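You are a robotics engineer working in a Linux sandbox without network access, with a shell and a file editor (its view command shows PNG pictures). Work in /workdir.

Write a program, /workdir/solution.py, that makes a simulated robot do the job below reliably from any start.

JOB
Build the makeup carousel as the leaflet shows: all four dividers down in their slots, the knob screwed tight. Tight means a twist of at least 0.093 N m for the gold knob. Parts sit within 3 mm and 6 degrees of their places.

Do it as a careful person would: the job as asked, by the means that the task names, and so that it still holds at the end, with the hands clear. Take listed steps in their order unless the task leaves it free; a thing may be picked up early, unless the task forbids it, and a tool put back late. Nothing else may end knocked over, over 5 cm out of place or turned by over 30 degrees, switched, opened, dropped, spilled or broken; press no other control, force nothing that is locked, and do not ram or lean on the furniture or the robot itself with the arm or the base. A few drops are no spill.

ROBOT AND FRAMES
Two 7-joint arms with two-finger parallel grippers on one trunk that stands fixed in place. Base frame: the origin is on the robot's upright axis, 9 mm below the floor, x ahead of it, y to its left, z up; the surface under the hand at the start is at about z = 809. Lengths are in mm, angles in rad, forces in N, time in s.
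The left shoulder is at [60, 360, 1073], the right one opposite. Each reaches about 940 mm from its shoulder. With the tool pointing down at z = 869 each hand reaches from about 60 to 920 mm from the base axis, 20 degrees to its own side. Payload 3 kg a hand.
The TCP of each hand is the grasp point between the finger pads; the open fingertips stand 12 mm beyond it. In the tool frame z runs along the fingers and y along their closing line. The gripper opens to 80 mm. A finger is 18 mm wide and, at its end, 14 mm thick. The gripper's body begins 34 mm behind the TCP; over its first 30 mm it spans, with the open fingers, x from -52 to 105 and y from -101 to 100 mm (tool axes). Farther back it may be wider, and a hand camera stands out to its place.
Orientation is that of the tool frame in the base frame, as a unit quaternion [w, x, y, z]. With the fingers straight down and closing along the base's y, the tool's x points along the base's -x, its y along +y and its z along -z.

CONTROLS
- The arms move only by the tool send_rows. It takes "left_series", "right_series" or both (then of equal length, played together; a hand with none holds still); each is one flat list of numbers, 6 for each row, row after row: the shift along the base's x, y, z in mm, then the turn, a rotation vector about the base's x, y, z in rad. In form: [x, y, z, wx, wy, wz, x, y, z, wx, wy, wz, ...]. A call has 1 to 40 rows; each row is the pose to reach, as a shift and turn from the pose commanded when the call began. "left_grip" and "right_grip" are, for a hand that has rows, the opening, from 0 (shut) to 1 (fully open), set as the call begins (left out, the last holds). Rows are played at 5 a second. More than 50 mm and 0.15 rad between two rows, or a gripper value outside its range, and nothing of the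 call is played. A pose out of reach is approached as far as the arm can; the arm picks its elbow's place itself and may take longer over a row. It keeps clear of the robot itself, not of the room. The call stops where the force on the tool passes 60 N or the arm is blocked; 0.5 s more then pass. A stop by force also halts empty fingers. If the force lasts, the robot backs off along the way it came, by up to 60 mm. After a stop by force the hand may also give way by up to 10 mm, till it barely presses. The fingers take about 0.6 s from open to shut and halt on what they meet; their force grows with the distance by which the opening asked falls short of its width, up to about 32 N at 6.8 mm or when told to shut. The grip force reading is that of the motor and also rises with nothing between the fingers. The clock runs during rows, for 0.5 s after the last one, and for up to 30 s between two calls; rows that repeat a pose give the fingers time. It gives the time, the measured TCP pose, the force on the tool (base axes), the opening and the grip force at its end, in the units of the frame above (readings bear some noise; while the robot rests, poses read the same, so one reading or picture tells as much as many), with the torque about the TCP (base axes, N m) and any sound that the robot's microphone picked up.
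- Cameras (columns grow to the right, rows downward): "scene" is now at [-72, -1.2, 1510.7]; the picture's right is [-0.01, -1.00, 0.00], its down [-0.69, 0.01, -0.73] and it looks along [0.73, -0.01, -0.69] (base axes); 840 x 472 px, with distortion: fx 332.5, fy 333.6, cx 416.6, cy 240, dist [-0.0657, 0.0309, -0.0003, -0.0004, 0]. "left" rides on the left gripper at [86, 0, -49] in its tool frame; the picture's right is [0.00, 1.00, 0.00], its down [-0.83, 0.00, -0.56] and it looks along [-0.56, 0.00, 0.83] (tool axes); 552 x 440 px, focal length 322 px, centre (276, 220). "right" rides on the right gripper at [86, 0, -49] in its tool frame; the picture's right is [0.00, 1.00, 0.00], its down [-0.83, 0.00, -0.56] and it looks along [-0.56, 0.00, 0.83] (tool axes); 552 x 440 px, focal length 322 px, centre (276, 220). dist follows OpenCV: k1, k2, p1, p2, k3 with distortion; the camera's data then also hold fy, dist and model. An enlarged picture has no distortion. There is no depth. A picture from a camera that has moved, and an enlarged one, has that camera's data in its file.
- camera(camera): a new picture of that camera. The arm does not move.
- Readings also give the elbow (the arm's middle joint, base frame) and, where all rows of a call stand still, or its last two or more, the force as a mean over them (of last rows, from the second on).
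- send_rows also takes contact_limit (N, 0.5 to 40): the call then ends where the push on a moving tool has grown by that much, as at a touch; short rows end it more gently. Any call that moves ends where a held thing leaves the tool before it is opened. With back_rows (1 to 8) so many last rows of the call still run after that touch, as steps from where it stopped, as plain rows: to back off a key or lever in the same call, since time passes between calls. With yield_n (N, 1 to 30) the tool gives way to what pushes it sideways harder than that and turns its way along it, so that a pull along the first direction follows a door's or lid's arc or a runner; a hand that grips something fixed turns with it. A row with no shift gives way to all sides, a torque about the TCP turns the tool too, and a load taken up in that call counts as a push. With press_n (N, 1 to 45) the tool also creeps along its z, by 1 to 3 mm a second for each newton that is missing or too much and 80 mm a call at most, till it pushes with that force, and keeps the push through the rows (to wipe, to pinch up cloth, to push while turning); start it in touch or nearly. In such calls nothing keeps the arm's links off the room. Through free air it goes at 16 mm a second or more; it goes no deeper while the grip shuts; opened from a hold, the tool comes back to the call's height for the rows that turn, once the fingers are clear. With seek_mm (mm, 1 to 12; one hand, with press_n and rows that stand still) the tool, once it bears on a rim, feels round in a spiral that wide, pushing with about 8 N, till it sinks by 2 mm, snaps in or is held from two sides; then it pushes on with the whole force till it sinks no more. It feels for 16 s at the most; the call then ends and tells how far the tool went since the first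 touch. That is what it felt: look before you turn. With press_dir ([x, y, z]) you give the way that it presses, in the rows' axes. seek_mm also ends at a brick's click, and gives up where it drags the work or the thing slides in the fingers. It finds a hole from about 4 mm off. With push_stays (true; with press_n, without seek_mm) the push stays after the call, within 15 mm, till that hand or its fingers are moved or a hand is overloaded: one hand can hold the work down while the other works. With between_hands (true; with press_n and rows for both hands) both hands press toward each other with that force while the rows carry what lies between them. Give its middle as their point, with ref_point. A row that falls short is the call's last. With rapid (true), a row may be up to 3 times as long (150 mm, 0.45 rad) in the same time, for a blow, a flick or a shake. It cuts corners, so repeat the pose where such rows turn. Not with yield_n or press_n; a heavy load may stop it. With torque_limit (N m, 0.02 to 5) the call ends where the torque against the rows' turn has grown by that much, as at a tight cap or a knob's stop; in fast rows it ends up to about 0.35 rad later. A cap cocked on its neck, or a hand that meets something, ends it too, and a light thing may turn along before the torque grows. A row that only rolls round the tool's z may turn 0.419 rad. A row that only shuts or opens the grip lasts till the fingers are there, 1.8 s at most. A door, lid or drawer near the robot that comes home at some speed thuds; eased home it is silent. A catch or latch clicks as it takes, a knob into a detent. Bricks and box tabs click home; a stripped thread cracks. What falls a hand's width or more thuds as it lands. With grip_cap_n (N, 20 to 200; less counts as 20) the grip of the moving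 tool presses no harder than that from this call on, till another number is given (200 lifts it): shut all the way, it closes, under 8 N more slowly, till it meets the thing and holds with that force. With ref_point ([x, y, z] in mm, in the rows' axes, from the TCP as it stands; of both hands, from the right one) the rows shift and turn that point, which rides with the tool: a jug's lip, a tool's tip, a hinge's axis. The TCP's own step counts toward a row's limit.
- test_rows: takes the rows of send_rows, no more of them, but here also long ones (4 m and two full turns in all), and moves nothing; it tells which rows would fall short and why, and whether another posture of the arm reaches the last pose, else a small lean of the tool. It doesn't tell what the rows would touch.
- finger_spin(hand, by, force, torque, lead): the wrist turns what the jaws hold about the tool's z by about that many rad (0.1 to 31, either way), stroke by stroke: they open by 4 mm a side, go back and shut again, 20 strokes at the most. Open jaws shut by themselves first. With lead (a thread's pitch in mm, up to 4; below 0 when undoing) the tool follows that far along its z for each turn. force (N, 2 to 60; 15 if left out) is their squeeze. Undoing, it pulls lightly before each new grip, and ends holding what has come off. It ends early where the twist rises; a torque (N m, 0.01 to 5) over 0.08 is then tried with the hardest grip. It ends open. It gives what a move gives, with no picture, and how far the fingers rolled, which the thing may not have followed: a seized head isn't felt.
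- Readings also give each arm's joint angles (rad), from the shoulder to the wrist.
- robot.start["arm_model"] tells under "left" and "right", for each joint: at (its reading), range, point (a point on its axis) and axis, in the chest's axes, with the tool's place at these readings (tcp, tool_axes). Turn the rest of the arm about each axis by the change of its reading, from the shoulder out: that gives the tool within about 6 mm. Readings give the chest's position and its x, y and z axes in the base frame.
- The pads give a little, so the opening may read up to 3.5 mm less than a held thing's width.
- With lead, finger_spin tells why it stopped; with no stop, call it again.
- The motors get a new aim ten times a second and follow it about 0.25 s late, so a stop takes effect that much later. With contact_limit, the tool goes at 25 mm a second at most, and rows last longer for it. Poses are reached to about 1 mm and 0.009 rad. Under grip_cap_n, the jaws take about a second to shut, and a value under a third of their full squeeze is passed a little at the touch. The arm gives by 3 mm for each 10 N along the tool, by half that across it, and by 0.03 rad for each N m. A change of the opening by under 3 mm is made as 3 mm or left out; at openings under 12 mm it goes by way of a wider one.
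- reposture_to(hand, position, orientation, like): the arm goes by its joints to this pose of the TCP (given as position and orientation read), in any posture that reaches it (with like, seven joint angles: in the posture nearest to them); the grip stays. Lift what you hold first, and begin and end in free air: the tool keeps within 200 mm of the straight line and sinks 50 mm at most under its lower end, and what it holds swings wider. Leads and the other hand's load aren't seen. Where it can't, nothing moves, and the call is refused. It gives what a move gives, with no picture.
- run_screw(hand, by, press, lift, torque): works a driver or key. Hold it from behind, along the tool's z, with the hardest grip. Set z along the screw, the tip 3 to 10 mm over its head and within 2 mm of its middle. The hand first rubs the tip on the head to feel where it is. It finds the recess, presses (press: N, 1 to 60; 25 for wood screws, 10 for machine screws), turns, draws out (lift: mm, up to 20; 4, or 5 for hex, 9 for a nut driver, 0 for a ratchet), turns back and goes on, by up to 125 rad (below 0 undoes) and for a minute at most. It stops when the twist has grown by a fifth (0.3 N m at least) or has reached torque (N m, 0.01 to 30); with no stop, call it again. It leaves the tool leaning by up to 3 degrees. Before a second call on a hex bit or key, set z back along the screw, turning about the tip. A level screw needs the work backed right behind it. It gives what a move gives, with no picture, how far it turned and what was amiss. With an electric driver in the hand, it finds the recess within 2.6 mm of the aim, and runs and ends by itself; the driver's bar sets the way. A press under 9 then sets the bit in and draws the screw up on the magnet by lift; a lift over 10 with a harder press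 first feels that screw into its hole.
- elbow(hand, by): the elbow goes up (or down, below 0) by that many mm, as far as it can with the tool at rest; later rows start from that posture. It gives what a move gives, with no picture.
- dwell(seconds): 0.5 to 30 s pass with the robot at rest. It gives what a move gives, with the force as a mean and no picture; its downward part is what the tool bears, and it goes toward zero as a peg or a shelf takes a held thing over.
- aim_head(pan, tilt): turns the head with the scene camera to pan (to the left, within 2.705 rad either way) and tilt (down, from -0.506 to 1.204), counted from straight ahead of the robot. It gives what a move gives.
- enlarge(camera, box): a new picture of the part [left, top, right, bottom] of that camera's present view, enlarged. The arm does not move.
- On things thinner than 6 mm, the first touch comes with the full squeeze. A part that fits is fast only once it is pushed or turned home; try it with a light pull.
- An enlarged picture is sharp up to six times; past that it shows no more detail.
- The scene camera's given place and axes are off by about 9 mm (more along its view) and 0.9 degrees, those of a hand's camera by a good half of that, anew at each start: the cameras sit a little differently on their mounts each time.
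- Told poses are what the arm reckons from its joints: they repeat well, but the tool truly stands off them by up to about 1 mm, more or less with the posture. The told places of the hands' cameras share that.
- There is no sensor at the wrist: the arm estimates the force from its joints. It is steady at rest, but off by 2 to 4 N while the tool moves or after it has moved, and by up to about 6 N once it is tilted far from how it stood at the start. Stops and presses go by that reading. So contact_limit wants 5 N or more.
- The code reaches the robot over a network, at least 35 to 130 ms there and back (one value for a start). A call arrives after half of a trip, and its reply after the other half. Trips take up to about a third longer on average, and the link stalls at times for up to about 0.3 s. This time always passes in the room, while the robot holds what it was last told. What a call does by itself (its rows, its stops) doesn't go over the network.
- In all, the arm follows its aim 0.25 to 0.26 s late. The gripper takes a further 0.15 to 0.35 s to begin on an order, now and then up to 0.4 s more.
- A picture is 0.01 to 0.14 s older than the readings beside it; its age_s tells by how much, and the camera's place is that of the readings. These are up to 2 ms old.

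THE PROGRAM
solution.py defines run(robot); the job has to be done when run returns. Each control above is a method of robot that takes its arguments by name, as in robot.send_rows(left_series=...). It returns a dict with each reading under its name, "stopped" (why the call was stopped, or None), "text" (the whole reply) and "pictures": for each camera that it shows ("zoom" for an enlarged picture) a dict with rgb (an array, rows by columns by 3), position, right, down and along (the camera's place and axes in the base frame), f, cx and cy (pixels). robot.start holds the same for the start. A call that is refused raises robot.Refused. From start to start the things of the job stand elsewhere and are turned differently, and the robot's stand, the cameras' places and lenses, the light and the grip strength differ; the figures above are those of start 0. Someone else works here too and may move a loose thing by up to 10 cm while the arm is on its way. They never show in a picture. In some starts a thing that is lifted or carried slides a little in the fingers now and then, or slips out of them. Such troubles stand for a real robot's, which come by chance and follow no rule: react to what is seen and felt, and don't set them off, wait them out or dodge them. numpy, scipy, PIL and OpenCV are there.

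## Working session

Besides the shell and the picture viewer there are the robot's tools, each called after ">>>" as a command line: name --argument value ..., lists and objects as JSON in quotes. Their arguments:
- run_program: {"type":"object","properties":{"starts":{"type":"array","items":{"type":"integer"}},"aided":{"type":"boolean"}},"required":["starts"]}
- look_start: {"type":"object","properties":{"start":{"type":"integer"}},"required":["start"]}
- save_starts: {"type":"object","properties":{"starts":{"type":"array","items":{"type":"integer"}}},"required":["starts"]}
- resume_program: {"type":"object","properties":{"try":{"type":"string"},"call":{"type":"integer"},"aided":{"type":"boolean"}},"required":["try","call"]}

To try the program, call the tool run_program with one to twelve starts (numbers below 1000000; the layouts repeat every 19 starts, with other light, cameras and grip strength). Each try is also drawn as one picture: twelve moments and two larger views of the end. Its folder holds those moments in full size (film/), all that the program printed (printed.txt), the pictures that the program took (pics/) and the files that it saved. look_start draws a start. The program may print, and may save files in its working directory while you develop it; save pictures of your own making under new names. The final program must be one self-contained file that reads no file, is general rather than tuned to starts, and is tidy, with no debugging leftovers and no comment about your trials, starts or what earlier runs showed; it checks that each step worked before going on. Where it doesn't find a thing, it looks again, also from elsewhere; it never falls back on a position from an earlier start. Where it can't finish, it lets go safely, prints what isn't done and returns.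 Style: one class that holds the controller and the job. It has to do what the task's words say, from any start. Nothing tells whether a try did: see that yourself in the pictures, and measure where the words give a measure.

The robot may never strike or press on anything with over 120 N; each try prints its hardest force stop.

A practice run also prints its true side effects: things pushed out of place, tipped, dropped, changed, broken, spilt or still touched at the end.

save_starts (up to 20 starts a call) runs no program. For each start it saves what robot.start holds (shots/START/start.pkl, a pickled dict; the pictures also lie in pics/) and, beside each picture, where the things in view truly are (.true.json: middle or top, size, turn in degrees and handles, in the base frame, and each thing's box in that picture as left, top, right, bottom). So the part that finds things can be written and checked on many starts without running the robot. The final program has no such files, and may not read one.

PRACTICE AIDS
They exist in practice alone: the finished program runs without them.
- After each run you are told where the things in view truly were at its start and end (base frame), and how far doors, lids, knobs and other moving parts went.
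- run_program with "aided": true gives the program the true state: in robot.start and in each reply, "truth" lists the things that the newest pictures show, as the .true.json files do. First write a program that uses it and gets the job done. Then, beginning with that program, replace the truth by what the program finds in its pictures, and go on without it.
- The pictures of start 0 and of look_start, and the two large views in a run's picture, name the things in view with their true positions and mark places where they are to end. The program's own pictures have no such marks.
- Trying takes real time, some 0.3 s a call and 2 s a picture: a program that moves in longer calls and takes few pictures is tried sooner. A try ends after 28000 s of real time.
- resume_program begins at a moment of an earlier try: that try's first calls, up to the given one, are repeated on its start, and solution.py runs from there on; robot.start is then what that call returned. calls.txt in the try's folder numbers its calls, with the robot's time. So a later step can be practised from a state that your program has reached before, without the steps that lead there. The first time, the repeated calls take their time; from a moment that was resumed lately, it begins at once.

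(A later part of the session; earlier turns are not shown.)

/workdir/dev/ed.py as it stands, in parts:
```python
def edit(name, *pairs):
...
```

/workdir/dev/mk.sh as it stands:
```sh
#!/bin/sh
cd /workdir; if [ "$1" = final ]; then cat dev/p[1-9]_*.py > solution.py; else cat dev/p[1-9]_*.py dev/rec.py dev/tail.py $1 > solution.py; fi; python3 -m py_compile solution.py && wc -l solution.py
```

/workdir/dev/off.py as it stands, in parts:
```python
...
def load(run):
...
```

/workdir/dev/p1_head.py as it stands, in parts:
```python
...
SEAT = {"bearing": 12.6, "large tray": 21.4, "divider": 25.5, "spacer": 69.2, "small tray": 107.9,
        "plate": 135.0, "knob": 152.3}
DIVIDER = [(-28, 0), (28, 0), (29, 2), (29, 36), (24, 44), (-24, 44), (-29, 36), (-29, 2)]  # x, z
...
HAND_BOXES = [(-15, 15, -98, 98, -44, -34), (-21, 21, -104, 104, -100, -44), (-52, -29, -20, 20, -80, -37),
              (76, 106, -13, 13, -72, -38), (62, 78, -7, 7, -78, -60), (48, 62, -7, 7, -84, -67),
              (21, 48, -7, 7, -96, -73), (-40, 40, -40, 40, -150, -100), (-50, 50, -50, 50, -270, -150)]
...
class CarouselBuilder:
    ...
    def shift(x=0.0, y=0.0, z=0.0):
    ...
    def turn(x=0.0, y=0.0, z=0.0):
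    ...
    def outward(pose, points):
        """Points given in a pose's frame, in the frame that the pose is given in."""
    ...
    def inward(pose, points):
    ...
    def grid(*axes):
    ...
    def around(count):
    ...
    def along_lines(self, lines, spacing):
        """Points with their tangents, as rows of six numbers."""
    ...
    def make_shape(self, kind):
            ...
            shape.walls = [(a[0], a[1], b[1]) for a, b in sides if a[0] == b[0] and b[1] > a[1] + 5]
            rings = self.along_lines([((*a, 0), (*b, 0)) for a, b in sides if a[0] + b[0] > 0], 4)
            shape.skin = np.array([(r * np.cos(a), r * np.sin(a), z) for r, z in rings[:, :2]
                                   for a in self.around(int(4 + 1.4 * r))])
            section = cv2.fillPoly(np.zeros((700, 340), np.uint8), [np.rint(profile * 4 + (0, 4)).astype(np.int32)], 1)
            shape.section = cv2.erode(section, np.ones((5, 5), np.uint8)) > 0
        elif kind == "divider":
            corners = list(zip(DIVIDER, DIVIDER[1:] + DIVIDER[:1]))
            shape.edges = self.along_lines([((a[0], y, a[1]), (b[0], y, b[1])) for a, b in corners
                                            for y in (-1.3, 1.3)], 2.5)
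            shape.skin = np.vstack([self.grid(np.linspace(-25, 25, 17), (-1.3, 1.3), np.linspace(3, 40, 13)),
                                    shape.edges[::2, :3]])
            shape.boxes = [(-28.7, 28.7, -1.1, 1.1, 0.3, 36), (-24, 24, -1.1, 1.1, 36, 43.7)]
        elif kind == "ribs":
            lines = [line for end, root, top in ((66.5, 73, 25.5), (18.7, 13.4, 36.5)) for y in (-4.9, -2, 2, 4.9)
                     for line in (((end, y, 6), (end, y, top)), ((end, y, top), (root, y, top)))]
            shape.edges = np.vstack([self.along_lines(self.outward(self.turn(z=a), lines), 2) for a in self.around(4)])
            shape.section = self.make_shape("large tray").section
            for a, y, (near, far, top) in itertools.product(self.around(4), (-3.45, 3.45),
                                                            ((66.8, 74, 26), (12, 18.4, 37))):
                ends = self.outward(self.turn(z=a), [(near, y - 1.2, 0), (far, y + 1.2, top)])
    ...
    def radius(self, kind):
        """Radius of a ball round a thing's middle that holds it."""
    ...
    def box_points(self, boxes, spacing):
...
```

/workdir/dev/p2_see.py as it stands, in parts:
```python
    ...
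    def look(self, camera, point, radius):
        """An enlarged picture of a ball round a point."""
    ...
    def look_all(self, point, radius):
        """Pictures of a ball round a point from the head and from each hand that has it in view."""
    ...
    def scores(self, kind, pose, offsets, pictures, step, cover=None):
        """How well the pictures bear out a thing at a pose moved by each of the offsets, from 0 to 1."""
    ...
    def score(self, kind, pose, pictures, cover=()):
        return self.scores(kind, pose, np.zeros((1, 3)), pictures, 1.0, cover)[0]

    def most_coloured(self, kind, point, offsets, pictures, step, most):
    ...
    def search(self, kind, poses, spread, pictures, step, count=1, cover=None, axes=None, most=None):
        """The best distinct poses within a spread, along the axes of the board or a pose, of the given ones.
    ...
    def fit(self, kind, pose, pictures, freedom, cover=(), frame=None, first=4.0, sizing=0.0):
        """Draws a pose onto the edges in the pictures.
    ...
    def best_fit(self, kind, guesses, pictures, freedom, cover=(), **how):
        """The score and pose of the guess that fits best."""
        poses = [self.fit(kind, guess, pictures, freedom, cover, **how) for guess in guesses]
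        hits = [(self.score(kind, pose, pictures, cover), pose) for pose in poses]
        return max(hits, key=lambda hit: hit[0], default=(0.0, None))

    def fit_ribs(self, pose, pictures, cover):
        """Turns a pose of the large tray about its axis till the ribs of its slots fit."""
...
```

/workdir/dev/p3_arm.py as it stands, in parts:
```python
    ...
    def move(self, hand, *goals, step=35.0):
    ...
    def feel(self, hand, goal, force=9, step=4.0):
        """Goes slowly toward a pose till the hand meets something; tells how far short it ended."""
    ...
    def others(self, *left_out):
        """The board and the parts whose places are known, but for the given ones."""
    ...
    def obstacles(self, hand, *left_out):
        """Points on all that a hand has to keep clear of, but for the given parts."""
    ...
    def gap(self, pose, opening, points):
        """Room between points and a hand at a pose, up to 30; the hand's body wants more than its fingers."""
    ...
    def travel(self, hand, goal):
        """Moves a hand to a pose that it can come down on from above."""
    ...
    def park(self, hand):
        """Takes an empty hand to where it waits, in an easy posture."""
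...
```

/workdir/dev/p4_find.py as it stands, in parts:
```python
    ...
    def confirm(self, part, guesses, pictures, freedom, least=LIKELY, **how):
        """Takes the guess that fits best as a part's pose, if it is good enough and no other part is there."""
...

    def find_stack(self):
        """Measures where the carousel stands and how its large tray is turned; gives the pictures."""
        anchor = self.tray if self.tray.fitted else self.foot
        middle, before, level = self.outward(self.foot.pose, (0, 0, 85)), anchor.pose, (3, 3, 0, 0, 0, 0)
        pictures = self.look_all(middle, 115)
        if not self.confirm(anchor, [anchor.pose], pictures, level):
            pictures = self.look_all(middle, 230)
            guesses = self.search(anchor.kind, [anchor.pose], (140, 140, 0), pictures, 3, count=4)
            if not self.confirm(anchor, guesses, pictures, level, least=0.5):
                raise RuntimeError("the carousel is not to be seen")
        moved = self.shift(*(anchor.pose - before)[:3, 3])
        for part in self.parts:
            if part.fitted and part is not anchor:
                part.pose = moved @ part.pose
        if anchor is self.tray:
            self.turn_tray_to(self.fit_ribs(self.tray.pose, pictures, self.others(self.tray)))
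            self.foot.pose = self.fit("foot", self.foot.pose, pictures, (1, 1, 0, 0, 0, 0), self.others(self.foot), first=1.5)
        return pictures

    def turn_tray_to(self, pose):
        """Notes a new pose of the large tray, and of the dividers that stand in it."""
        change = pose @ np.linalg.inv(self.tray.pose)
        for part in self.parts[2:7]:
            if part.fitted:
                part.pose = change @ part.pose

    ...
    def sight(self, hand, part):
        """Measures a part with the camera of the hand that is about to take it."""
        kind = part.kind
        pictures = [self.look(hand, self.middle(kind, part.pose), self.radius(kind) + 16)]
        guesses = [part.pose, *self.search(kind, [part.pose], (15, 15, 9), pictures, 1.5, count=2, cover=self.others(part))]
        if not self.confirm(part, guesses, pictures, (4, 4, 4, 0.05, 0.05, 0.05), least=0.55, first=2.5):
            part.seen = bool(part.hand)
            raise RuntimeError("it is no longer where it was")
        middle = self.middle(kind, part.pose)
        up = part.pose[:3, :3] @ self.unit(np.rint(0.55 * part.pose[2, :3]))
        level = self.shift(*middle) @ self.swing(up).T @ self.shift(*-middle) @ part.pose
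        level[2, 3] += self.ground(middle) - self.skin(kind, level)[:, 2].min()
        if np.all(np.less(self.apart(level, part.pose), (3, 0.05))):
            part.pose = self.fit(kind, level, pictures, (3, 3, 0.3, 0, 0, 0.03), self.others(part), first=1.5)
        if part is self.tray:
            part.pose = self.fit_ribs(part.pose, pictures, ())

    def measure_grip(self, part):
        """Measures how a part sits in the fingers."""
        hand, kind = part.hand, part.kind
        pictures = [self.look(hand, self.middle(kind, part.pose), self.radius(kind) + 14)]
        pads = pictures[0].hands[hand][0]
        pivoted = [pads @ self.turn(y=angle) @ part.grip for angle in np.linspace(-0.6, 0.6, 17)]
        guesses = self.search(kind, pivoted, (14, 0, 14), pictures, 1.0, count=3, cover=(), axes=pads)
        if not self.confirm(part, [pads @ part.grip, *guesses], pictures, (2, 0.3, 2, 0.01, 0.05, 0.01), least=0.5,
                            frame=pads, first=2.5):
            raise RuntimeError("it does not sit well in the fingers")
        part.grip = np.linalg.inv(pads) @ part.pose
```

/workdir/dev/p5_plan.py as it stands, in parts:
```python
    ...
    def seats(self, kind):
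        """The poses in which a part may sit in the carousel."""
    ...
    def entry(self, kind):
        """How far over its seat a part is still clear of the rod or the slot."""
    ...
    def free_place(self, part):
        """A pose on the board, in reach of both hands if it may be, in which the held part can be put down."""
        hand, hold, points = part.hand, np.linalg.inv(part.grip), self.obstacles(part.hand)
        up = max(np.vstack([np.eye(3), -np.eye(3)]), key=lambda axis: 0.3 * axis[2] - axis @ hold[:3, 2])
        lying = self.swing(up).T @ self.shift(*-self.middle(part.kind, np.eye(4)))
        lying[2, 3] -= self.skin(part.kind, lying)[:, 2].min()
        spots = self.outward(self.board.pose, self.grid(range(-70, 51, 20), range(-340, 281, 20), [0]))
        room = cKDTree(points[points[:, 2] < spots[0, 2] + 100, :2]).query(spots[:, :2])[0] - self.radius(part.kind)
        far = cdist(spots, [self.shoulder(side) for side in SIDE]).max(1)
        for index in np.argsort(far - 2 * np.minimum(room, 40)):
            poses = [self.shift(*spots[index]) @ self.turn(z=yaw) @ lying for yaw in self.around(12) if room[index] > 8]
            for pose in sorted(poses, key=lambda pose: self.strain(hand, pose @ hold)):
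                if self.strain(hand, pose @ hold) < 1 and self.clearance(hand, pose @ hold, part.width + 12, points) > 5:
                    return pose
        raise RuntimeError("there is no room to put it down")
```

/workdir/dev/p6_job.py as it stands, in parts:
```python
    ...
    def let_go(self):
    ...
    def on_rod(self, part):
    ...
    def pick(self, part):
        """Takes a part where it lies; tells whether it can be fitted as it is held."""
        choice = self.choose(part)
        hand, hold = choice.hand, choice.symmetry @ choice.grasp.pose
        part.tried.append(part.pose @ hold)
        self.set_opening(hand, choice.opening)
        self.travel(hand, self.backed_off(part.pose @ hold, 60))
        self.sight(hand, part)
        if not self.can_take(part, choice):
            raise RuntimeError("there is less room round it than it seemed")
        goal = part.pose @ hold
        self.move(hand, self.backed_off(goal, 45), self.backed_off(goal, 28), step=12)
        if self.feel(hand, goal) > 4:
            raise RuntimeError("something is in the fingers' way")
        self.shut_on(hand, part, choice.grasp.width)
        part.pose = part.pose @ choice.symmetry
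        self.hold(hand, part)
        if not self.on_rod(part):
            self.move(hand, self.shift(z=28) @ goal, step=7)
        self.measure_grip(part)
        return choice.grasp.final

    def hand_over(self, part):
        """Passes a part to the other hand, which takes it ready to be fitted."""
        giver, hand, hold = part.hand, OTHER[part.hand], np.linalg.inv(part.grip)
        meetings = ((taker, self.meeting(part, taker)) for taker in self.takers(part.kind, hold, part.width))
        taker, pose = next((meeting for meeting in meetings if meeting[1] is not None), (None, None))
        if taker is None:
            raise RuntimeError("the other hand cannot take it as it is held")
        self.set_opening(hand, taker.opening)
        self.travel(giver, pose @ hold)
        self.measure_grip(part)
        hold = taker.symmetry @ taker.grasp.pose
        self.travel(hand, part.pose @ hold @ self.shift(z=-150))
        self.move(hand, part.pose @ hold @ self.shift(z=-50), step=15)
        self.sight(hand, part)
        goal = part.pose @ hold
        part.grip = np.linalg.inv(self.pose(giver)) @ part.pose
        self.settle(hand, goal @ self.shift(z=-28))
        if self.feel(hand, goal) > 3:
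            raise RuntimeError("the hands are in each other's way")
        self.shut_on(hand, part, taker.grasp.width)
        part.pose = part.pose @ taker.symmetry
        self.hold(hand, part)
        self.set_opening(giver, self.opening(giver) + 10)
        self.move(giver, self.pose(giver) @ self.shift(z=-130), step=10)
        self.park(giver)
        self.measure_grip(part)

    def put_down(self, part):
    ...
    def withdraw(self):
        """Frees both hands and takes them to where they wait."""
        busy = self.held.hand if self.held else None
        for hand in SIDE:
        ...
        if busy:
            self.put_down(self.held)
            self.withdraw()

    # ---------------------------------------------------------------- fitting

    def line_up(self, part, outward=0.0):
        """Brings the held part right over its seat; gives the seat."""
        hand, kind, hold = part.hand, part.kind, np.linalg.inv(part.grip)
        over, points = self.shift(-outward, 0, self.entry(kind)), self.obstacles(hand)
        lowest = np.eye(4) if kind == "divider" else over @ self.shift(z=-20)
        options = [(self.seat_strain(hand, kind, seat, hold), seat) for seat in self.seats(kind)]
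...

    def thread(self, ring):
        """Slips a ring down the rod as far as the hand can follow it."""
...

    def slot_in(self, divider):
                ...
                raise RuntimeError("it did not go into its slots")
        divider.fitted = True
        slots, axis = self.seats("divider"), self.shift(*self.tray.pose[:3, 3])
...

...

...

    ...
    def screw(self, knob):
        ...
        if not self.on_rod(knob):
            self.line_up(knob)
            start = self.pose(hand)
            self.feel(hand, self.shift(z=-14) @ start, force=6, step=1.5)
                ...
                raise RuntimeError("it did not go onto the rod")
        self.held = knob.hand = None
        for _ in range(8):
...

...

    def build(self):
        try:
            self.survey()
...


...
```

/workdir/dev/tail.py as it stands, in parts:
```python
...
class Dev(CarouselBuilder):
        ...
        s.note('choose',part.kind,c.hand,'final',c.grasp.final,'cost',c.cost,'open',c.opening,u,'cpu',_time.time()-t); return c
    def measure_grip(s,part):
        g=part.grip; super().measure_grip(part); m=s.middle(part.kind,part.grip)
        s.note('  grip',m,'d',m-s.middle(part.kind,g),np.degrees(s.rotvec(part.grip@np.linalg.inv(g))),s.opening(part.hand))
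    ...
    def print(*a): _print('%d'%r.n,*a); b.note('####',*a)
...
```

```bash
cd /workdir; P=runs/014_start1/pics; ls $P | grep png | sed -n 56,70p | tr '\n' ' '; python dev/mont.py 3 520 $P/118_*.png $P/123_*.png $P/127_*.png $P/135_*.png $P/136_*.png $P/138_*.png; python - <<'E'
import pickle
log=pickle.load(open('runs/014_start1/log.pkl','rb'))
for i in (118,120,121,122,123,126,127,134,135,139,140,141,142,143):
    n,kw,r=log[i]
    T=[t for t in r.get('truth') or [] if 'divider' in t['name']]
    print(i,n,r.get('clock'),r.get('left_position'),r.get('left_opening'),r.get('left_grip_force'),[(t['centre'],t['tilt'],t['yaw']) for t in T if t['centre'][2]>840 or i<123 and t['centre'][0]<650],[v.get('age_s') for v in r['pictures'].values()])
print(log[142][2]['text'])
E
```

```text
136_zoom.png 137_zoom.png 141_zoom.png 147_zoom.png 152_zoom.png 153_zoom.png 154_left.png 155_zoom.png 156_zoom.png 157_left.png 158_zoom.png 160_zoom.png 161_zoom.png 162_left.png 163_zoom.png 118 enlarge None None None None [([637.0, 340.0, 835.0], 0, -87.0)] [0.033]
120 send_rows 201.9 [636.1, 351.6, 849.2] 18.7 0.0 [([637.0, 340.0, 835.0], 0, -87.0)] []
121 send_rows 203.0 [636.1, 351.5, 849.2] 2.7 54.4 [([637.0, 340.0, 835.0], 0, -87.0)] []
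122 send_rows 204.6 [635.9, 350.3, 876.4] 2.7 54.0 [([636.0, 339.0, 862.0], 0, -87.0)] []
123 enlarge None None None None [([636.0, 339.0, 862.0], 0, -87.0)] [0.041]
126 send_rows 211.6 [725.1, 62.4, 944.3] 2.7 53.7 [([726.0, 44.0, 944.0], 47, -88.0)] []
127 enlarge None None None None [([726.0, 44.0, 944.0], 47, -87.0)] [0.026]
134 send_rows 221.9 [756.8, 53.5, 929.8] 2.7 53.9 [([750.0, 41.0, 919.0], 12, -117.0)] []
135 enlarge None None None None [([750.0, 41.0, 919.0], 12, -117.0)] [0.039]
139 send_rows 227.3 [757.0, 54.4, 922.3] 2.7 53.8 [([751.0, 42.0, 912.0], 13, -117.0)] []
140 send_rows 229.5 [757.1, 54.5, 902.6] 2.7 54.1 [([751.0, 42.0, 892.0], 13, -117.0)] []
141 send_rows 230.9 [755.9, 54.1, 899.1] 2.7 54.5 [([750.0, 42.0, 888.0], 12, -117.0)] []
142 send_rows 233.9 [756.8, 52.9, 875.3] 2.7 54.1 [([750.0, 40.0, 865.0], 13, -118.0)] []
143 send_rows 236.3 [756.2, 52.5, 931.9] 2.7 54.3 [([750.0, 40.0, 921.0], 13, -117.0)] []
clock: 233.9
left_position: [756.8, 52.9, 875.3]
left_orientation: [0.04, 0.853, 0.518, -0.061]
left_force: [-1.8, -0.3, 1.1]
left_moment: [0.14, -0.03, -0.09]
left_opening: 2.7
left_grip_force: 54.1
left_joint angles: [0.456, 0.918, -0.108, 1.171, 0.262, 1.077, -1.787]
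left_elbow: [334.0, 235.9, 1200.0]
right_position: [379.4, -423.8, 1120.1]
right_orientation: [0.138, -0.386, 0.91, 0.059]
right_force: [0.0, -0.1, -0.7]
right_moment: [0.04, -0.06, -0.1]
right_opening: 60.5
right_grip_force: 0.1
right_joint angles: [0.099, -0.908, -0.367, 2.724, -0.047, 1.115, -0.942]
right_elbow: [-138.1, -409.0, 1327.9]
left joints allow a turn about the tool's z of: [2.094, -4.014]
chest position: [-0.1, -0.1, 1073.1]
chest axes: [[1.0, 0.0, 0.0], [0.0, 1.0, 0.0], [0.0, 0.0, 1.0]]
head pan, tilt: [-0.03, 0.689]
stopped in row 12 (left hand): the force on the tool changed by as much as was asked; the commanded pose now lies on the row's line, as far along as the tool got[ WARN:0@0.028] global loadsave.cpp:275 findDecoder imread_('runs/014_start1/pics/123_*.png'): can't open/read file: check file path/integrity
Traceback (most recent call last):
  File "/workdir/dev/mont.py", line 14, in <module>
    mont(sys.argv[3:],'/tmp/m.png',cols,w,int(w*0.8))
    ~~~~^^^^^^^^^^^^^^^^^^^^^^^^^^^^^^^^^^^^^^^^^^^^^
  File "/workdir/dev/mont.py", line 6, in mont
    k=min(w/im.shape[1],h/im.shape[0]); im=cv2.resize(im,None,fx=k,fy=k,interpolation=cv2.INTER_AREA)
            ^^^^^^^^
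AttributeError: 'NoneType' object has no attribute 'shape'
```

View /tmp/m.png

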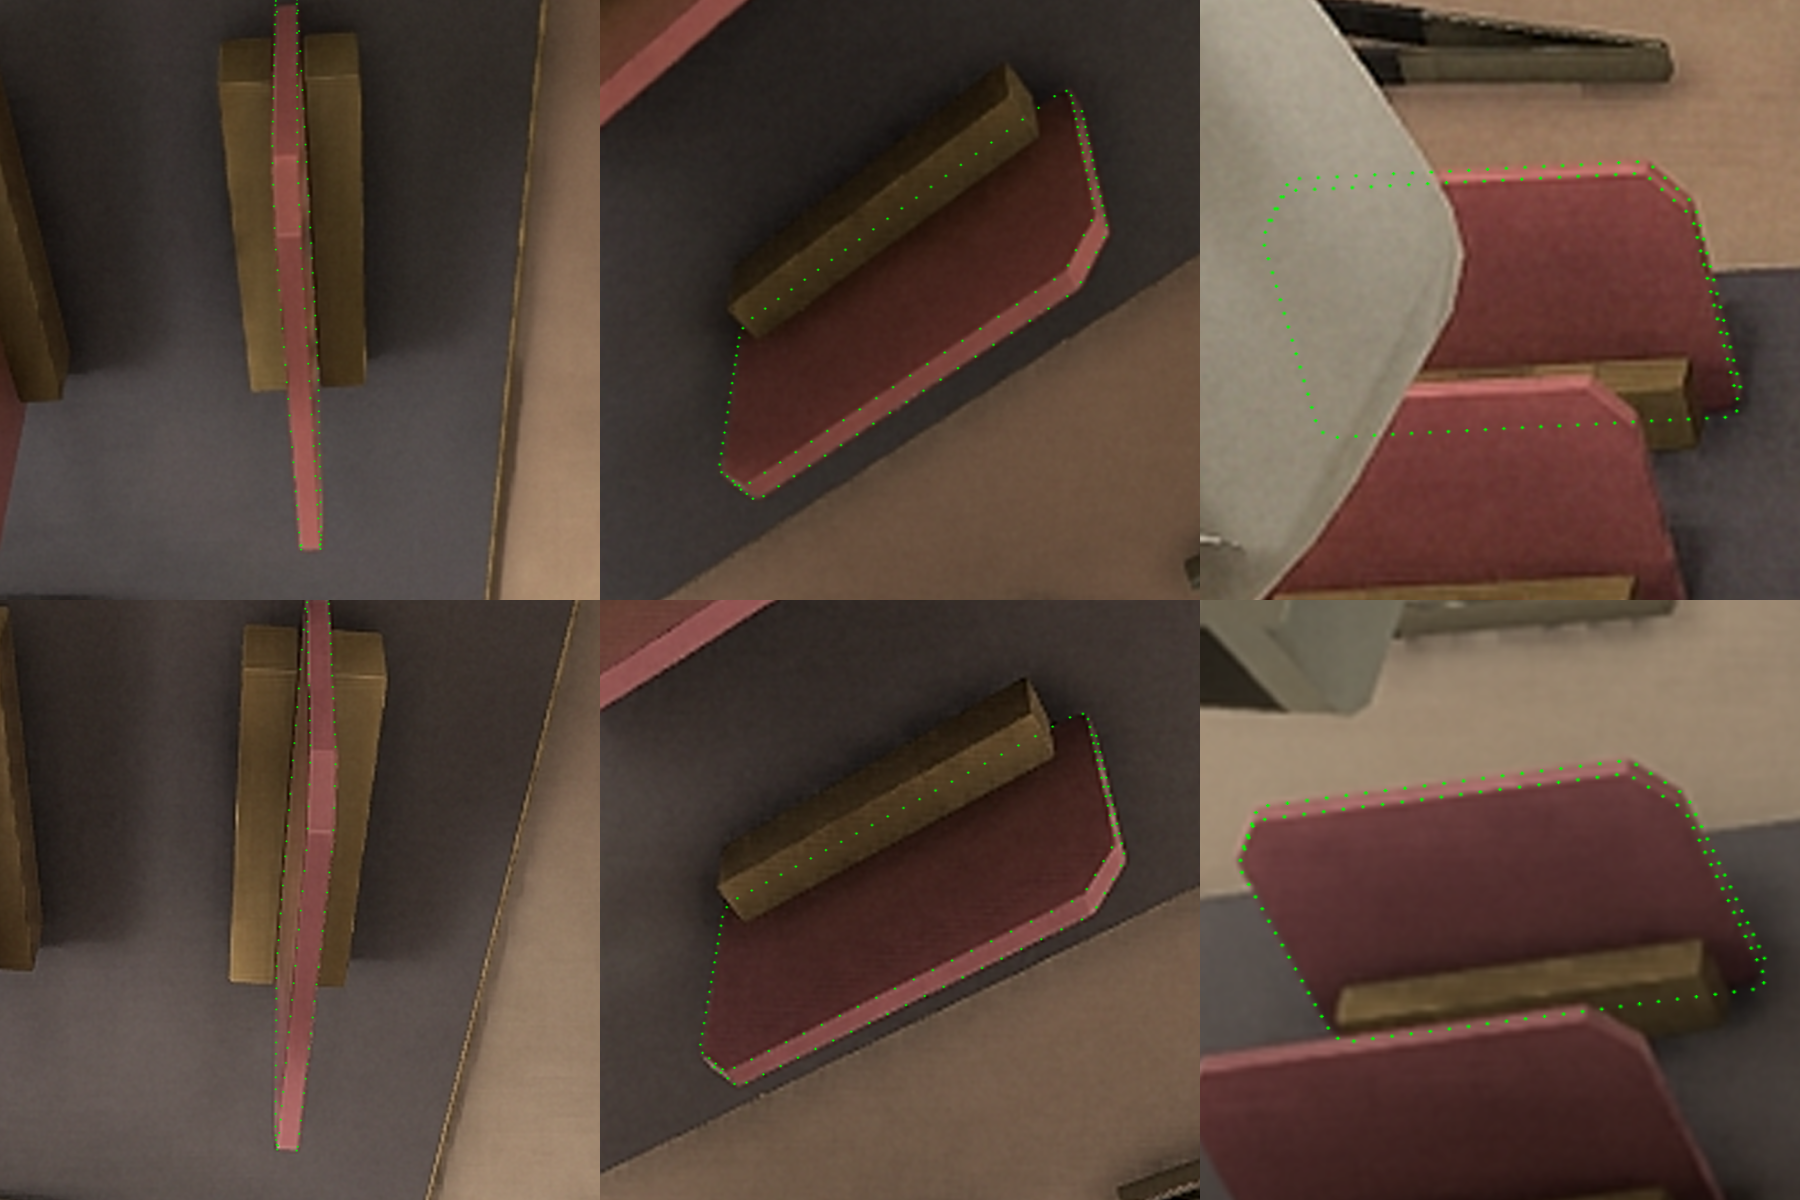

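```bash
cd /workdir/dev; cat ed.py; python - <<'E'
from ed import edit
edit('p1','''            shape.edges = self.along_lines([((a[0], y, a[1]), (b[0], y, b[1])) for a, b in corners
                                            for y in (-1.3, 1.3)], 2.5)
            shape.skin = np.vstack([self.grid(np.linspace(-25, 25, 17), (-1.3, 1.3), np.linspace(3, 40, 13)),
                                    shape.edges[::2, :3]])
''','''            rims = self.along_lines([((a[0], y, a[1]), (b[0], y, b[1])) for a, b in corners for y in (-1.3, 1.3)], 2.5)
            across = self.along_lines([((x, -0.9, z), (x, 0.9, z)) for x, z in DIVIDER[2:]], 0.6)
            faces = self.grid(np.linspace(-25, 25, 17), (-1.3, 1.3), np.linspace(3, 40, 13))
            shape.edges, shape.skin = np.vstack([rims, across]), np.vstack([faces, rims[::2, :3]])
''')
edit('p2','''        return self.scores(kind, pose, np.zeros((1, 3)), pictures, 1.0, cover)[0]
''','''        """The score of a fitted pose, with some allowance where several cameras have to agree."""
        step = 1.0 if len({picture.camera for picture in pictures}) == 1 else 2.0
        return self.scores(kind, pose, np.zeros((1, 3)), pictures, step, cover)[0]
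''','''        """The score and pose of the guess that fits best."""
        poses = [self.fit(kind, guess, pictures, freedom, cover, **how) for guess in guesses]
        hits = [(self.score(kind, pose, pictures, cover), pose) for pose in poses]
        return max(hits, key=lambda hit: hit[0], default=(0.0, None))
''','''        """The score and pose of the first guess, or of a later one that fits clearly better."""
        best = 0.0, None
        for guess in guesses:
            pose = self.fit(kind, guess, pictures, freedom, cover, **how)
            score = self.score(kind, pose, pictures, cover)
            if best[1] is None or score > best[0] + 0.03:
                best = score, pose
        return best
''')
edit('p4',('    def find_stack(self):','    def turn_tray_to'),'''    def find_stack(self):
        """Measures where the carousel stands and how its large tray is turned; gives pictures that agree on it."""
        anchor = self.tray if self.tray.fitted else self.foot
        middle, before, level = self.outward(self.foot.pose, (0, 0, 90)), anchor.pose, (3, 3, 0, 0, 0, 0)
        pictures = self.look_all(middle, 120)
        if not self.confirm(anchor, [anchor.pose], pictures, level):
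            guesses = self.search(anchor.kind, [anchor.pose], (140, 140, 0), self.look_all(middle, 230), 3, count=4)
            pictures = self.look_all(middle + (guesses[0] - before)[:3, 3], 120)
            if not self.confirm(anchor, guesses, pictures, level, least=0.5):
                raise RuntimeError("the carousel is not to be seen")
        moved = self.shift(*(anchor.pose - before)[:3, 3])
        for part in self.parts:
            if part.fitted and part is not anchor:
                part.pose = moved @ part.pose
        for picture in pictures:
            if not (self.held and self.held.hand == picture.camera):
                shown = self.fit(anchor.kind, anchor.pose, [picture], (2, 2, 2, 0, 0, 0), self.others(anchor), first=2.5)
                picture.pose = self.shift(*(anchor.pose - shown)[:3, 3]) @ picture.pose
        if anchor is self.tray:
            self.turn_tray_to(self.fit_ribs(self.tray.pose, pictures, self.others(self.tray)))
            self.foot.pose = self.fit("foot", self.foot.pose, pictures, (1, 1, 0, 0, 0, 0), self.others(self.foot), first=1.5)
        return pictures

''',
'''        pictures = [self.look(hand, self.middle(kind, part.pose), self.radius(kind) + 16)]
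        guesses = [part.pose, *self.search(kind, [part.pose], (15, 15, 9), pictures, 1.5, count=2, cover=self.others(part))]
''','''        pictures = [self.look(camera, self.middle(kind, part.pose), self.radius(kind) + 16)
                    for camera in SIDE if camera in (hand, part.hand)]
        guesses = [part.pose] + [self.search(kind, [part.pose], (15, 15, height), pictures, 1.5, cover=self.others(part))[0]
                                 for height in (0, 9)]
''',
'''    def measure_grip(self, part):
        """Measures how a part sits in the fingers."""
        hand, kind = part.hand, part.kind
        pictures = [self.look(hand, self.middle(kind, part.pose), self.radius(kind) + 14)]
        pads = pictures[0].hands[hand][0]
        pivoted = [pads @ self.turn(y=angle) @ part.grip for angle in np.linspace(-0.6, 0.6, 17)]
        guesses = self.search(kind, pivoted, (14, 0, 14), pictures, 1.0, count=3, cover=(), axes=pads)
        if not self.confirm(part, [pads @ part.grip, *guesses], pictures, (2, 0.3, 2, 0.01, 0.05, 0.01), least=0.5,
                            frame=pads, first=2.5):
''','''    def measure_grip(self, part, pictures):
        """Measures how a part sits in the fingers, between which it may have slid or pivoted."""
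        pads, guesses = self.pose(part.hand), [part.pose]
        for angles, count in (([0], 1), (np.linspace(-0.6, 0.6, 17), 3)):
            pivoted = [pads @ self.turn(y=angle) @ part.grip for angle in angles]
            guesses += self.search(part.kind, pivoted, (15, 0, 15), pictures, 1.5, count, cover=(), axes=pads)
        if not self.confirm(part, guesses, pictures, (2, 0.3, 2, 0.01, 0.04, 0.01), least=0.5, frame=pads, first=2.5):
''')
E
grep -n "def find_stack" -A3 p4_find.py | head; grep -c "def turn_tray_to" p4_find.py
```

```text
def edit(name, *pairs):
    import glob
    p=glob.glob(f'/workdir/dev/{name}*.py')[0]; s=open(p).read()
    for old,new in zip(pairs[::2],pairs[1::2]):
        if isinstance(old,tuple):
            a=s.index(old[0]); e=s.index(old[1],a) if old[1] else len(s); s=s[:a]+new+s[e:]
        else:
            assert s.count(old)==1,(s.count(old),old); s=s.replace(old,new)
    open(p,'w').write(s)
86:    def find_stack(self):
87-        """Measures where the carousel stands and how its large tray is turned; gives pictures that agree on it."""
88-        anchor = self.tray if self.tray.fitted else self.foot
89-        middle, before, level = self.outward(self.foot.pose, (0, 0, 90)), anchor.pose, (3, 3, 0, 0, 0, 0)
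1
```

```bash
cd /workdir/dev; python - <<'E'
from ed import edit
edit('p6','''            self.move(hand, self.shift(z=28) @ goal, step=7)
        self.measure_grip(part)
''','''            self.move(hand, self.shift(z=28) @ goal, step=7)
''','''        self.travel(giver, pose @ hold)
        self.measure_grip(part)
''','''        self.travel(giver, pose @ hold)
        self.measure_grip(part, self.look_all(self.middle(part.kind, part.pose), self.radius(part.kind) + 14))
''','''        self.park(giver)
        self.measure_grip(part)
''','''        self.park(giver)
''','''    def line_up(self, part, outward=0.0):
''','''    def line_up(self, part):
''','''        over, points = self.shift(-outward, 0, self.entry(kind)), self.obstacles(hand)
''','''        over, points = self.shift(-2 * (kind == "divider"), 0, self.entry(kind)), self.obstacles(hand)
''','''            self.measure_grip(part)
            self.find_stack()
''','''            self.measure_grip(part, self.find_stack())
''',('    def thread(self, ring):','        divider.fitted = True'),'''    def insert(self, part, lower):
        """Lines the held part up and lowers it, anew if it catches; gives its seat."""
        for _ in range(3):
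            seat = self.line_up(part)
            start = self.pose(part.hand)
            if lower(part, seat):
                return seat
            self.move(part.hand, self.shift(z=8) @ start, step=8)
        raise RuntimeError("it does not go in")

    def lower_ring(self, ring, seat):
        """Slips a ring down the rod as far as the hand can follow it; tells whether it went on."""
        hand, start, points = ring.hand, self.pose(ring.hand), self.obstacles(ring.hand)
        way = np.arange(0, (ring.pose - seat)[2, 3] + 1, 1.5)
        free = itertools.takewhile(lambda depth: self.gap(self.shift(z=-depth) @ start, ring.width + 12, points) > 0.5, way)
        self.feel(hand, self.shift(z=-max(free, default=0)) @ start, force=11)
        return self.inward(self.foot.pose, ring.pose[:3, 3])[2] < (SEAT["knob"] - 8) * self.scale

    def lower_divider(self, divider, seat):
        """Sets a divider into the hub's slot, then down into both; tells whether it went in."""
        hold = np.linalg.inv(divider.grip)
        return all(self.feel(divider.hand, seat @ self.shift(x, 0, z * self.scale) @ hold, step=step) < 5
                   for x, z, step in ((-2, 32, 3), (0, 28, 1.5), (0, -2, 3)))

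    def lower_knob(self, knob, seat):
        """Sets the knob on the end of the thread; tells whether it went on."""
        self.feel(knob.hand, self.shift(z=4) @ seat @ np.linalg.inv(knob.grip), force=6, step=1.5)
        return self.on_rod(knob)

    def thread(self, ring):
        """Lets a ring go as far down the rod as it may be."""
        if self.on_rod(ring):
            self.lower_ring(ring, self.seats(ring.kind)[0])
        else:
            self.insert(ring, self.lower_ring)
        self.let_go()

    def slot_in(self, divider):
        """Sets a divider into its slots, and turns the tray by it till the next slots come to hand."""
        hand, seat = divider.hand, self.insert(divider, self.lower_divider)
        hold = np.linalg.inv(divider.grip)
''',('''            self.line_up(knob)
''','        self.held = knob.hand = None'),'''            self.insert(knob, self.lower_knob)
''','''            self.withdraw()


def run''','''            self.give_up()


def run''','''    def build(self):
''','''    def give_up(self):
        """Leaves the hands empty and, if they can get there, clear of the work."""
        for _ in range(2):
            try:
                return self.withdraw()
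            except (RuntimeError, self.robot.Refused):
                if self.held:
                    self.feel(self.held.hand, self.shift(z=-300) @ self.pose(self.held.hand), step=8)
                    self.let_go()

    def build(self):
''')
edit('p5','''        for index in np.argsort(far - 2 * np.minimum(room, 40)):
            poses = [self.shift(*spots[index]) @ self.turn(z=yaw) @ lying for yaw in self.around(12) if room[index] > 8]
''','''        lying[2, 3] += max(0, 9 - self.outward(lying @ hold, self.box_points(HAND_BOXES, 999))[:, 2].min())
        for index in np.argsort(far - 2 * np.minimum(room, 40)):
            poses = [self.shift(*spots[index]) @ self.turn(z=yaw) @ lying for yaw in self.around(12) if room[index] > 8]
''')
edit('tail','''    def measure_grip(s,part):
        g=part.grip; super().measure_grip(part);''','''    def measure_grip(s,part,p):
        g=part.grip; super().measure_grip(part,p);''')
E
./mk.sh
```

```text
1520 solution.py
```

>>> run_program --starts '[1,0]' --aided true

```text
start 1: the program ran to its end; ended at 2156 s after 835 calls; force stops 0; side effects: none; picture: runs/015_start1/film.png
truly, at the start (base frame, mm): carousel foot middle [726.0, 11.0, 894.0], turned -87.0 degrees; steel bearing middle [650.0, -140.0, 817.0], turned 120.0 degrees; large carousel tray middle [710.0, 187.0, 837.0], turned -75.0 degrees; gold spacer middle [614.0, -206.0, 832.0], turned -118.0 degrees; small carousel tray middle [765.0, -169.0, 826.0], turned -87.0 degrees; pink lipstick plate middle [763.0, -340.0, 821.0], turned -92.0 degrees; pink divider middle [637.0, 340.0, 835.0], turned -87.0 degrees; pink divider middle [682.0, 343.0, 835.0], turned -87.0 degrees; pink divider middle [728.0, 345.0, 835.0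], turned -87.0 degrees; pink divider middle [774.0, 348.0, 835.0], turned -87.0 degrees; gold knob middle [643.0, -273.0, 828.0], turned -163.0 degrees; carousel work board middle [712.0, 10.0, 815.0], turned -87.0 degrees; dabber dish middle [904.0, -265.0, 895.0], slid to -0.0 (shut 0.0, open 4.0); carousel leaflet middle [930.0, 22.0, 935.0], turned -87.0 degrees; polish remover dabber middle [904.0, -265.0, 847.0], turned -87.0 degrees
truly, at the end (base frame, mm): carousel foot middle [727.0, 9.0, 894.0], turned -107.0 degrees; large carousel tray middle [728.0, 9.0, 859.0], turned 175.0 degrees; gold spacer middle [727.0, 10.0, 902.0], turned -88.0 degrees; small carousel tray middle [727.0, 10.0, 934.0], turned -98.0 degrees; pink lipstick plate middle [727.0, 9.0, 955.0], turned -100.0 degrees; pink divider middle [769.0, 6.0, 861.0], turned 175.0 degrees; pink divider middle [724.0, -35.0, 861.0], turned 85.0 degrees; pink divider middle [686.0, 13.0, 861.0], turned -5.0 degrees; pink divider middle [732.0, 53.0, 861.0], turned -95.0 degrees; gold knob middle [727.0, 9.0, 980.0], turned -18.0 degrees
truly, parts that move: dabber dish slides from 0 (shut) to 4 (open) mm: -0 at the start, -0 to -0 on the way, -0 at the end; nail care drawer slides from 0 (shut) to 425 (open) mm: 0 at the start, 0 to 0 on the way, 0 at the end; makeup drawer slides from 0 (shut) to 425 (open) mm: 0 at the start, 0 to 0 on the way, 0 at the end
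290 plate: it slipped out of the fingers
401    !! 401 ['left hand out of reach, approached as far as the arm can: row 3 (row 3: the arm would meet the other arm; short by 9.0 mm and 0.0 rad)']
422 knob: it is not on the rod
484 knob: it is not to be seen
543 knob: it is not to be seen
601 knob: it is not to be seen
660 knob: it is not to be seen
717 knob: it is not to be seen
776 knob: it is not to be seen
835 knob: it is not to be seen
835 Stopped: the knob could not be fitted. Not done: knob.
cpu 659 pics 372

start 0: the program ran to its end; ended at 459 s after 288 calls; force stops 0; side effects: none; picture: runs/015_start0/film.png
truly, at the start (base frame, mm): carousel foot middle [630.0, -17.0, 899.0], turned -89.0 degrees; steel bearing middle [530.0, -166.0, 821.0], turned -55.0 degrees; large carousel tray middle [620.0, 162.0, 841.0], turned -77.0 degrees; gold spacer middle [514.0, -38.0, 836.0], turned 27.0 degrees; small carousel tray middle [661.0, -201.0, 830.0], turned -89.0 degrees; pink lipstick plate middle [645.0, -422.0, 824.0], turned 173.0 degrees; pink divider middle [552.0, 321.0, 839.0], turned -89.0 degrees; pink divider middle [599.0, 322.0, 839.0], turned -89.0 degrees; pink divider middle [645.0, 322.0, 839.0], turned -89.0 degrees; pink divider middle [692.0, 323.0, 839.0], turned -89.0 degrees; gold knob middle [526.0, -285.0, 832.0], turned -45.0 degrees; dabber dish middle [802.0, -305.0, 899.0], slid to -0.0 (shut 0.0, open 4.0); carousel work board middle [615.0, -17.0, 818.0], turned -89.0 degrees; polish remover dabber middle [802.0, -305.0, 850.0], turned -89.0 degrees; spare toothbrush head middle [781.0, 280.0, 847.0], turned -89.0 degrees; spare toothbrush head middle [781.0, 250.0, 847.0], turned -89.0 degrees
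truly, at the end (base frame, mm): carousel foot middle [630.0, -18.0, 899.0], turned -89.0 degrees; large carousel tray middle [630.0, -19.0, 863.0], turned -166.0 degrees; gold spacer middle [514.0, -38.0, 836.0], turned 27.0 degrees; small carousel tray middle [661.0, -201.0, 830.0], turned -89.0 degrees; pink lipstick plate middle [645.0, -422.0, 824.0], turned 173.0 degrees; pink divider middle [674.0, -9.0, 865.0], turned -166.0 degrees; pink divider middle [641.0, -62.0, 865.0], turned 104.0 degrees; pink divider middle [588.0, -30.0, 865.0], turned 14.0 degrees; pink divider middle [666.0, 271.0, 818.0], turned 43.0 degrees; gold knob middle [526.0, -285.0, 832.0], turned -45.0 degrees
truly, parts that move: dabber dish slides from 0 (shut) to 4 (open) mm: -0 at the start, -0 to -0 on the way, -0 at the end; nail care drawer slides from 0 (shut) to 425 (open) mm: 0 at the start, 0 to 0 on the way, 0 at the end; makeup drawer slides from 0 (shut) to 425 (open) mm: 0 at the start, 0 to 0 on the way, 0 at the end
89 large tray: the carousel is not to be seen
98 large tray: the carousel is not to be seen
107 large tray: the carousel is not to be seen
231 divider: it slipped out of the fingers
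240 divider: no hand can get at it
246 divider: no hand can get at it
252 divider: no hand can get at it
258 divider: no hand can get at it
264 divider: no hand can get at it
270 divider: no hand can get at it
276 divider: no hand can get at it
282 divider: no hand can get at it
288 divider: no hand can get at it
288 Stopped: the divider could not be fitted. Not done: divider, spacer, small tray, plate, knob.
cpu 157 pics 157
```

```bash
cd /workdir; sed -n '/choose divider/,/it is not on the rod/p' runs/015_start1/log.txt | grep -v "reposture\|find_stack large tray True 0.[89]" | cut -c1-150 | head -100; echo; grep -A12 "it is not on the rod" runs/015_start1/log.txt | cut -c1-130
```

```text
92/45 154s choose divider left final True cost 0.03 open 18.6 [635.9, 353.42, 853.48, -0.3, -0.02, -1.52] cpu 1.03
95/46 162s   confirm sight divider True 0.95 1 err [-0.3, -0.9, -0.6] tilt 0/0
97/46 166s   feel short 0.6 [-1.0, -0.1, 0.2] 
105/49 175s   confirm measure_grip divider True 0.8 3 err [0.2, -0.1, -0.1] tilt 1/1
105/49 175s   grip [-7.73, 0.31, 22.66] d [0.55, 0.6, -0.13] [-0.52, 0.83, 0.21] 2.0
109/52 183s   confirm measure_grip divider True 0.72 3 err [0.4, -0.0, -0.7] tilt 1/1
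109/52 183s   grip [-7.45, 0.13, 23.16] d [0.29, -0.19, 0.5] [0.46, -0.73, -0.02] 2.0
112/52 192s   feel short 0.4 [-1.7, -1.2, -2.1] 
113/52 193s   feel short 0.4 [-0.8, -0.8, -1.4] 
114/52 196s   feel short 1.4 [-0.8, -1.1, 2.4] 
126/55 217s   confirm inspect divider True 0.75 3 err [0.9, -1.7, -0.9] tilt 0/0
126/55 217s inspect divider True [0.31, -0.24, -0.39]
130/58 217s choose divider left final True cost 0.06 open 18.6 [681.71, 355.85, 853.48, -0.3, -0.02, -1.52] cpu 0.86
133/59 228s   confirm sight divider True 0.95 1 err [0.4, -1.6, -0.9] tilt 0/0
135/59 233s   feel short 0.67 [-0.2, -2.1, 0.6] 
143/62 242s   confirm measure_grip divider True 0.8 3 err [-0.7, -0.6, -0.0] tilt 1/0
143/62 242s   grip [-8.05, -0.1, 22.44] d [0.36, 0.34, -0.54] [-0.12, 0.3, 0.39] 2.0
146/62 251s   feel short 0.59 [-1.2, -0.8, 0.8] 
147/62 253s   feel short 0.74 [-0.8, -0.8, 0.7] 
148/62 255s   feel short 2.31 [-2.1, -0.7, 4.1] 
160/65 280s   confirm inspect divider True 0.74 3 err [0.6, -2.3, -0.9] tilt 0/0
160/65 280s inspect divider True [0.52, -0.26, -0.53]
164/68 280s choose divider left final True cost 0.09 open 18.6 [727.51, 358.28, 853.48, -0.3, -0.02, -1.52] cpu 0.8
167/69 290s   confirm sight divider True 0.96 1 err [-0.0, -0.9, -0.7] tilt 0/0
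169/69 295s   feel short 0.78 [0.2, -1.1, 0.6] 
177/72 304s   confirm measure_grip divider True 0.8 3 err [0.6, -0.7, 0.3] tilt 2/4
177/72 304s   grip [-7.28, 0.58, 23.73] d [1.84, 0.31, 1.79] [-0.16, 1.98, -0.14] 2.0
181/72 314s   feel short 1.04 [-1.0, -1.1, -0.8] 
182/72 316s   feel short 0.95 [-0.5, -0.2, -0.9] 
183/72 319s   feel short 2.79 [-1.5, -0.7, 6.1] 
193/75 340s   confirm inspect divider True 0.76 3 err [0.7, -1.1, -0.9] tilt 0/0
193/75 340s inspect divider True [0.25, -0.34, -0.46]
197/78 340s choose divider left final True cost 0.18 open 18.6 [773.31, 360.71, 853.48, -0.3, -0.02, -1.52] cpu 0.93
200/79 351s   confirm sight divider True 0.95 1 err [-0.3, -1.4, -1.0] tilt 0/0
202/79 355s   feel short 0.86 [-1.3, -0.2, -0.1] 
210/82 365s   confirm measure_grip divider True 0.84 3 err [-1.2, -0.3, 0.7] tilt 5/4
210/82 365s   grip [-6.82, -0.42, 25.05] d [1.65, 0.34, 2.15] [-0.15, 4.81, 0.39] 2.0
212/82 373s   feel short 0.98 [-0.3, -1.5, -0.6] 
213/82 374s   feel short 0.73 [-0.7, -1.4, -0.5] 
214/82 377s   feel short 2.16 [-1.7, 0.6, 2.9] 
221/85 385s   confirm inspect divider True 0.75 3 err [0.5, -1.5, -0.5] tilt 1/0
221/85 385s inspect divider True [0.34, 0.13, 0.07]
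225/88 385s choose spacer right final True cost 0.08 open 38.86 [612.57, -204.3, 845.62, -0.68, -0.22, 1.89] cpu 1.48
228/89 398s   confirm sight spacer True 0.88 1 err [-0.7, -0.1, 0.4] tilt 1/0
230/89 402s   feel short 0.25 [0.1, -1.7, 3.6] 
238/92 412s   confirm find_stack large tray True 0.73 3 err [0.3, -0.4, -0.8] tilt 0/0
238/92 412s   confirm measure_grip spacer True 0.84 3 err [-0.5, -0.2, 0.5] tilt 1/1
238/92 412s   grip [-7.36, 0.15, 11.71] d [-0.24, 0.23, -0.38] [-0.16, 0.94, -0.12] 21.4
242/92 427s   feel short 1.58 [0.8, -1.1, 4.1] 
249/95 436s   confirm inspect spacer True 0.86 3 err [0.6, -1.5, -0.9] tilt 0/0
249/95 436s inspect spacer True [0.09, 0.05, 0.02]
253/98 436s choose small tray right final True cost 0.32 open 42.64 [762.65, -170.38, 837.14, 0.15, -0.45, 0.31] cpu 1.26
256/99 448s   confirm sight small tray True 0.91 1 err [-0.8, 0.2, 0.6] tilt 0/0
258/99 453s   feel short 0.69 [-2.0, -0.4, -0.4] 
266/102 462s   confirm measure_grip small tray True 0.51 3 err [-0.3, -0.1, -0.7] tilt 1/0
266/102 462s   grip [2.4, -0.06, 10.88] d [-0.58, 0.07, 0.49] [0.29, 0.84, -0.18] 25.0
270/102 474s   feel short 0.62 [-0.2, -1.0, 4.1] 
277/105 483s   confirm inspect small tray True 0.82 3 err [0.5, -2.2, -0.3] tilt 0/0
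277/105 483s inspect small tray True [0.23, 0.22, -0.15]
281/108 483s choose plate right final True cost 0.32 open 42.64 [761.83, -340.93, 832.04, 0.01, -0.24, 0.05] cpu 1.01
284/109 494s   confirm sight plate True 0.9 1 err [-0.2, 0.4, 0.2] tilt 0/0
286/109 499s   feel short 0.85 [-0.2, -0.8, 0.9] 
290/109 505s #### plate: it slipped out of the fingers
297/112 514s   confirm inspect plate False 0.07 3 
297/112 514s inspect plate False [6.95, -149.23, -31.65]
301/115 514s choose plate right final True cost 0.34 open 42.64 [741.0, -143.75, 832.04, 0.18, -0.16, 0.84] cpu 2.41
304/116 528s   confirm sight plate True 0.92 1 err [-0.3, -0.3, 0.1] tilt 0/0
306/116 532s   feel short 0.67 [-0.7, 0.1, 0.0] 
313/119 539s   confirm measure_grip plate True 0.72 3 err [0.4, 0.1, -0.7] tilt 1/1
313/119 539s   grip [2.42, -0.24, 11.98] d [0.38, 0.15, 0.62] [-0.26, 0.17, 0.06] 24.6
315/119 548s   feel short 0.59 [0.2, 1.6, 0.5] 
322/122 557s   confirm inspect plate True 0.79 3 err [0.3, -1.7, -0.3] tilt 0/0
322/122 557s inspect plate True [-0.36, 0.16, -0.33]
326/125 557s choose knob right final True cost 0.62 open 46.62 [642.09, -274.07, 838.52, -0.0, -0.0, 0.84] cpu 0.37
329/126 567s   confirm sight knob True 0.88 1 err [-0.5, -0.5, 0.1] tilt 0/0
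331/126 571s   feel short 0.6 [1.1, -0.4, -0.8] 
339/129 580s   confirm measure_grip knob True 0.74 3 err [-0.7, -0.2, -0.0] tilt 0/0
339/129 580s   grip [0.33, -0.05, 9.75] d [0.11, 0.17, 0.13] [-0.04, 0.49, 0.0] 29.2
341/129 590s   feel short 2.78 [0.8, 1.6, 0.0] STOP
342/129 651s    finger_spin None
345/132 651s   confirm centre_on knob True 0.75 3 err [0.1, -0.8, 0.4] tilt 0/0
346/132 652s   left 4.56
347/132 705s    finger_spin None
350/135 705s   confirm centre_on knob True 0.72 3 err [-0.2, -0.6, -0.4] tilt 0/0
351/135 707s   left 1.83
352/135 775s    finger_spin the twist at the wrist rose to the torque asked for
355/138 775s   confirm centre_on knob True 0.73 3 err [-0.1, -0.6, 0.1] tilt 0/0
356/138 776s   left 0.26
361/138 787s   feel short 1.68 [-0.2, 0.2, 3.5] 
364/140 789s   confirm centre_on knob True 0.77 2 err [0.0, -0.5, -0.2] tilt 0/0
365/140 790s   left -0.04
366/140 804s    finger_spin the twist at the wrist rose to the torque asked for
375/143 821s   confirm inspect knob False 0.47 3 
375/143 821s inspect knob False [0.45, 0.28, -0.04]
379/146 821s choose knob left final True cost 1.17 open 46.62 [728.03, 7.6, 989.88, -0.01, -0.0, 0.58] cpu 0.37
382/147 833s   confirm sight knob True 0.87 1 err [-0.2, -1.0, -1.5] tilt 0/0
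384/147 838s   feel short 0.34 [-0.9, 0.7, 0.5] 
386/147 851s    finger_spin the twist at the wrist rose to the torque asked for
389/150 851s   confirm centre_on knob True 0.71 3 err [-0.5, -0.8, -1.5] tilt 0/0
390/150 853s   left -1.26

422/162 932s #### knob: it is not on the rod
428/165 940s   confirm find_stack large tray True 0.84 3 err [-0.1, -1.4, -0.8] tilt 0/0
428/165 940s   confirm inspect knob False 0.46 3 
428/165 940s inspect knob False [-1.8, 0.08, -1.3]
431/168 940s   confirm take_stock knob False 0.46 3 
436/171 966s   confirm hunt knob False 0.32 3 
438/171 980s    reposture_to None
443/174 989s   confirm hunt knob False 0.18 3 
445/174 1002s    reposture_to None
450/177 1010s   confirm hunt knob False 0.23 3 
456/180 1029s   confirm hunt knob False 0.37 3 
458/180 1044s    reposture_to None
463/183 1052s   confirm hunt knob False 0.18 3 
```

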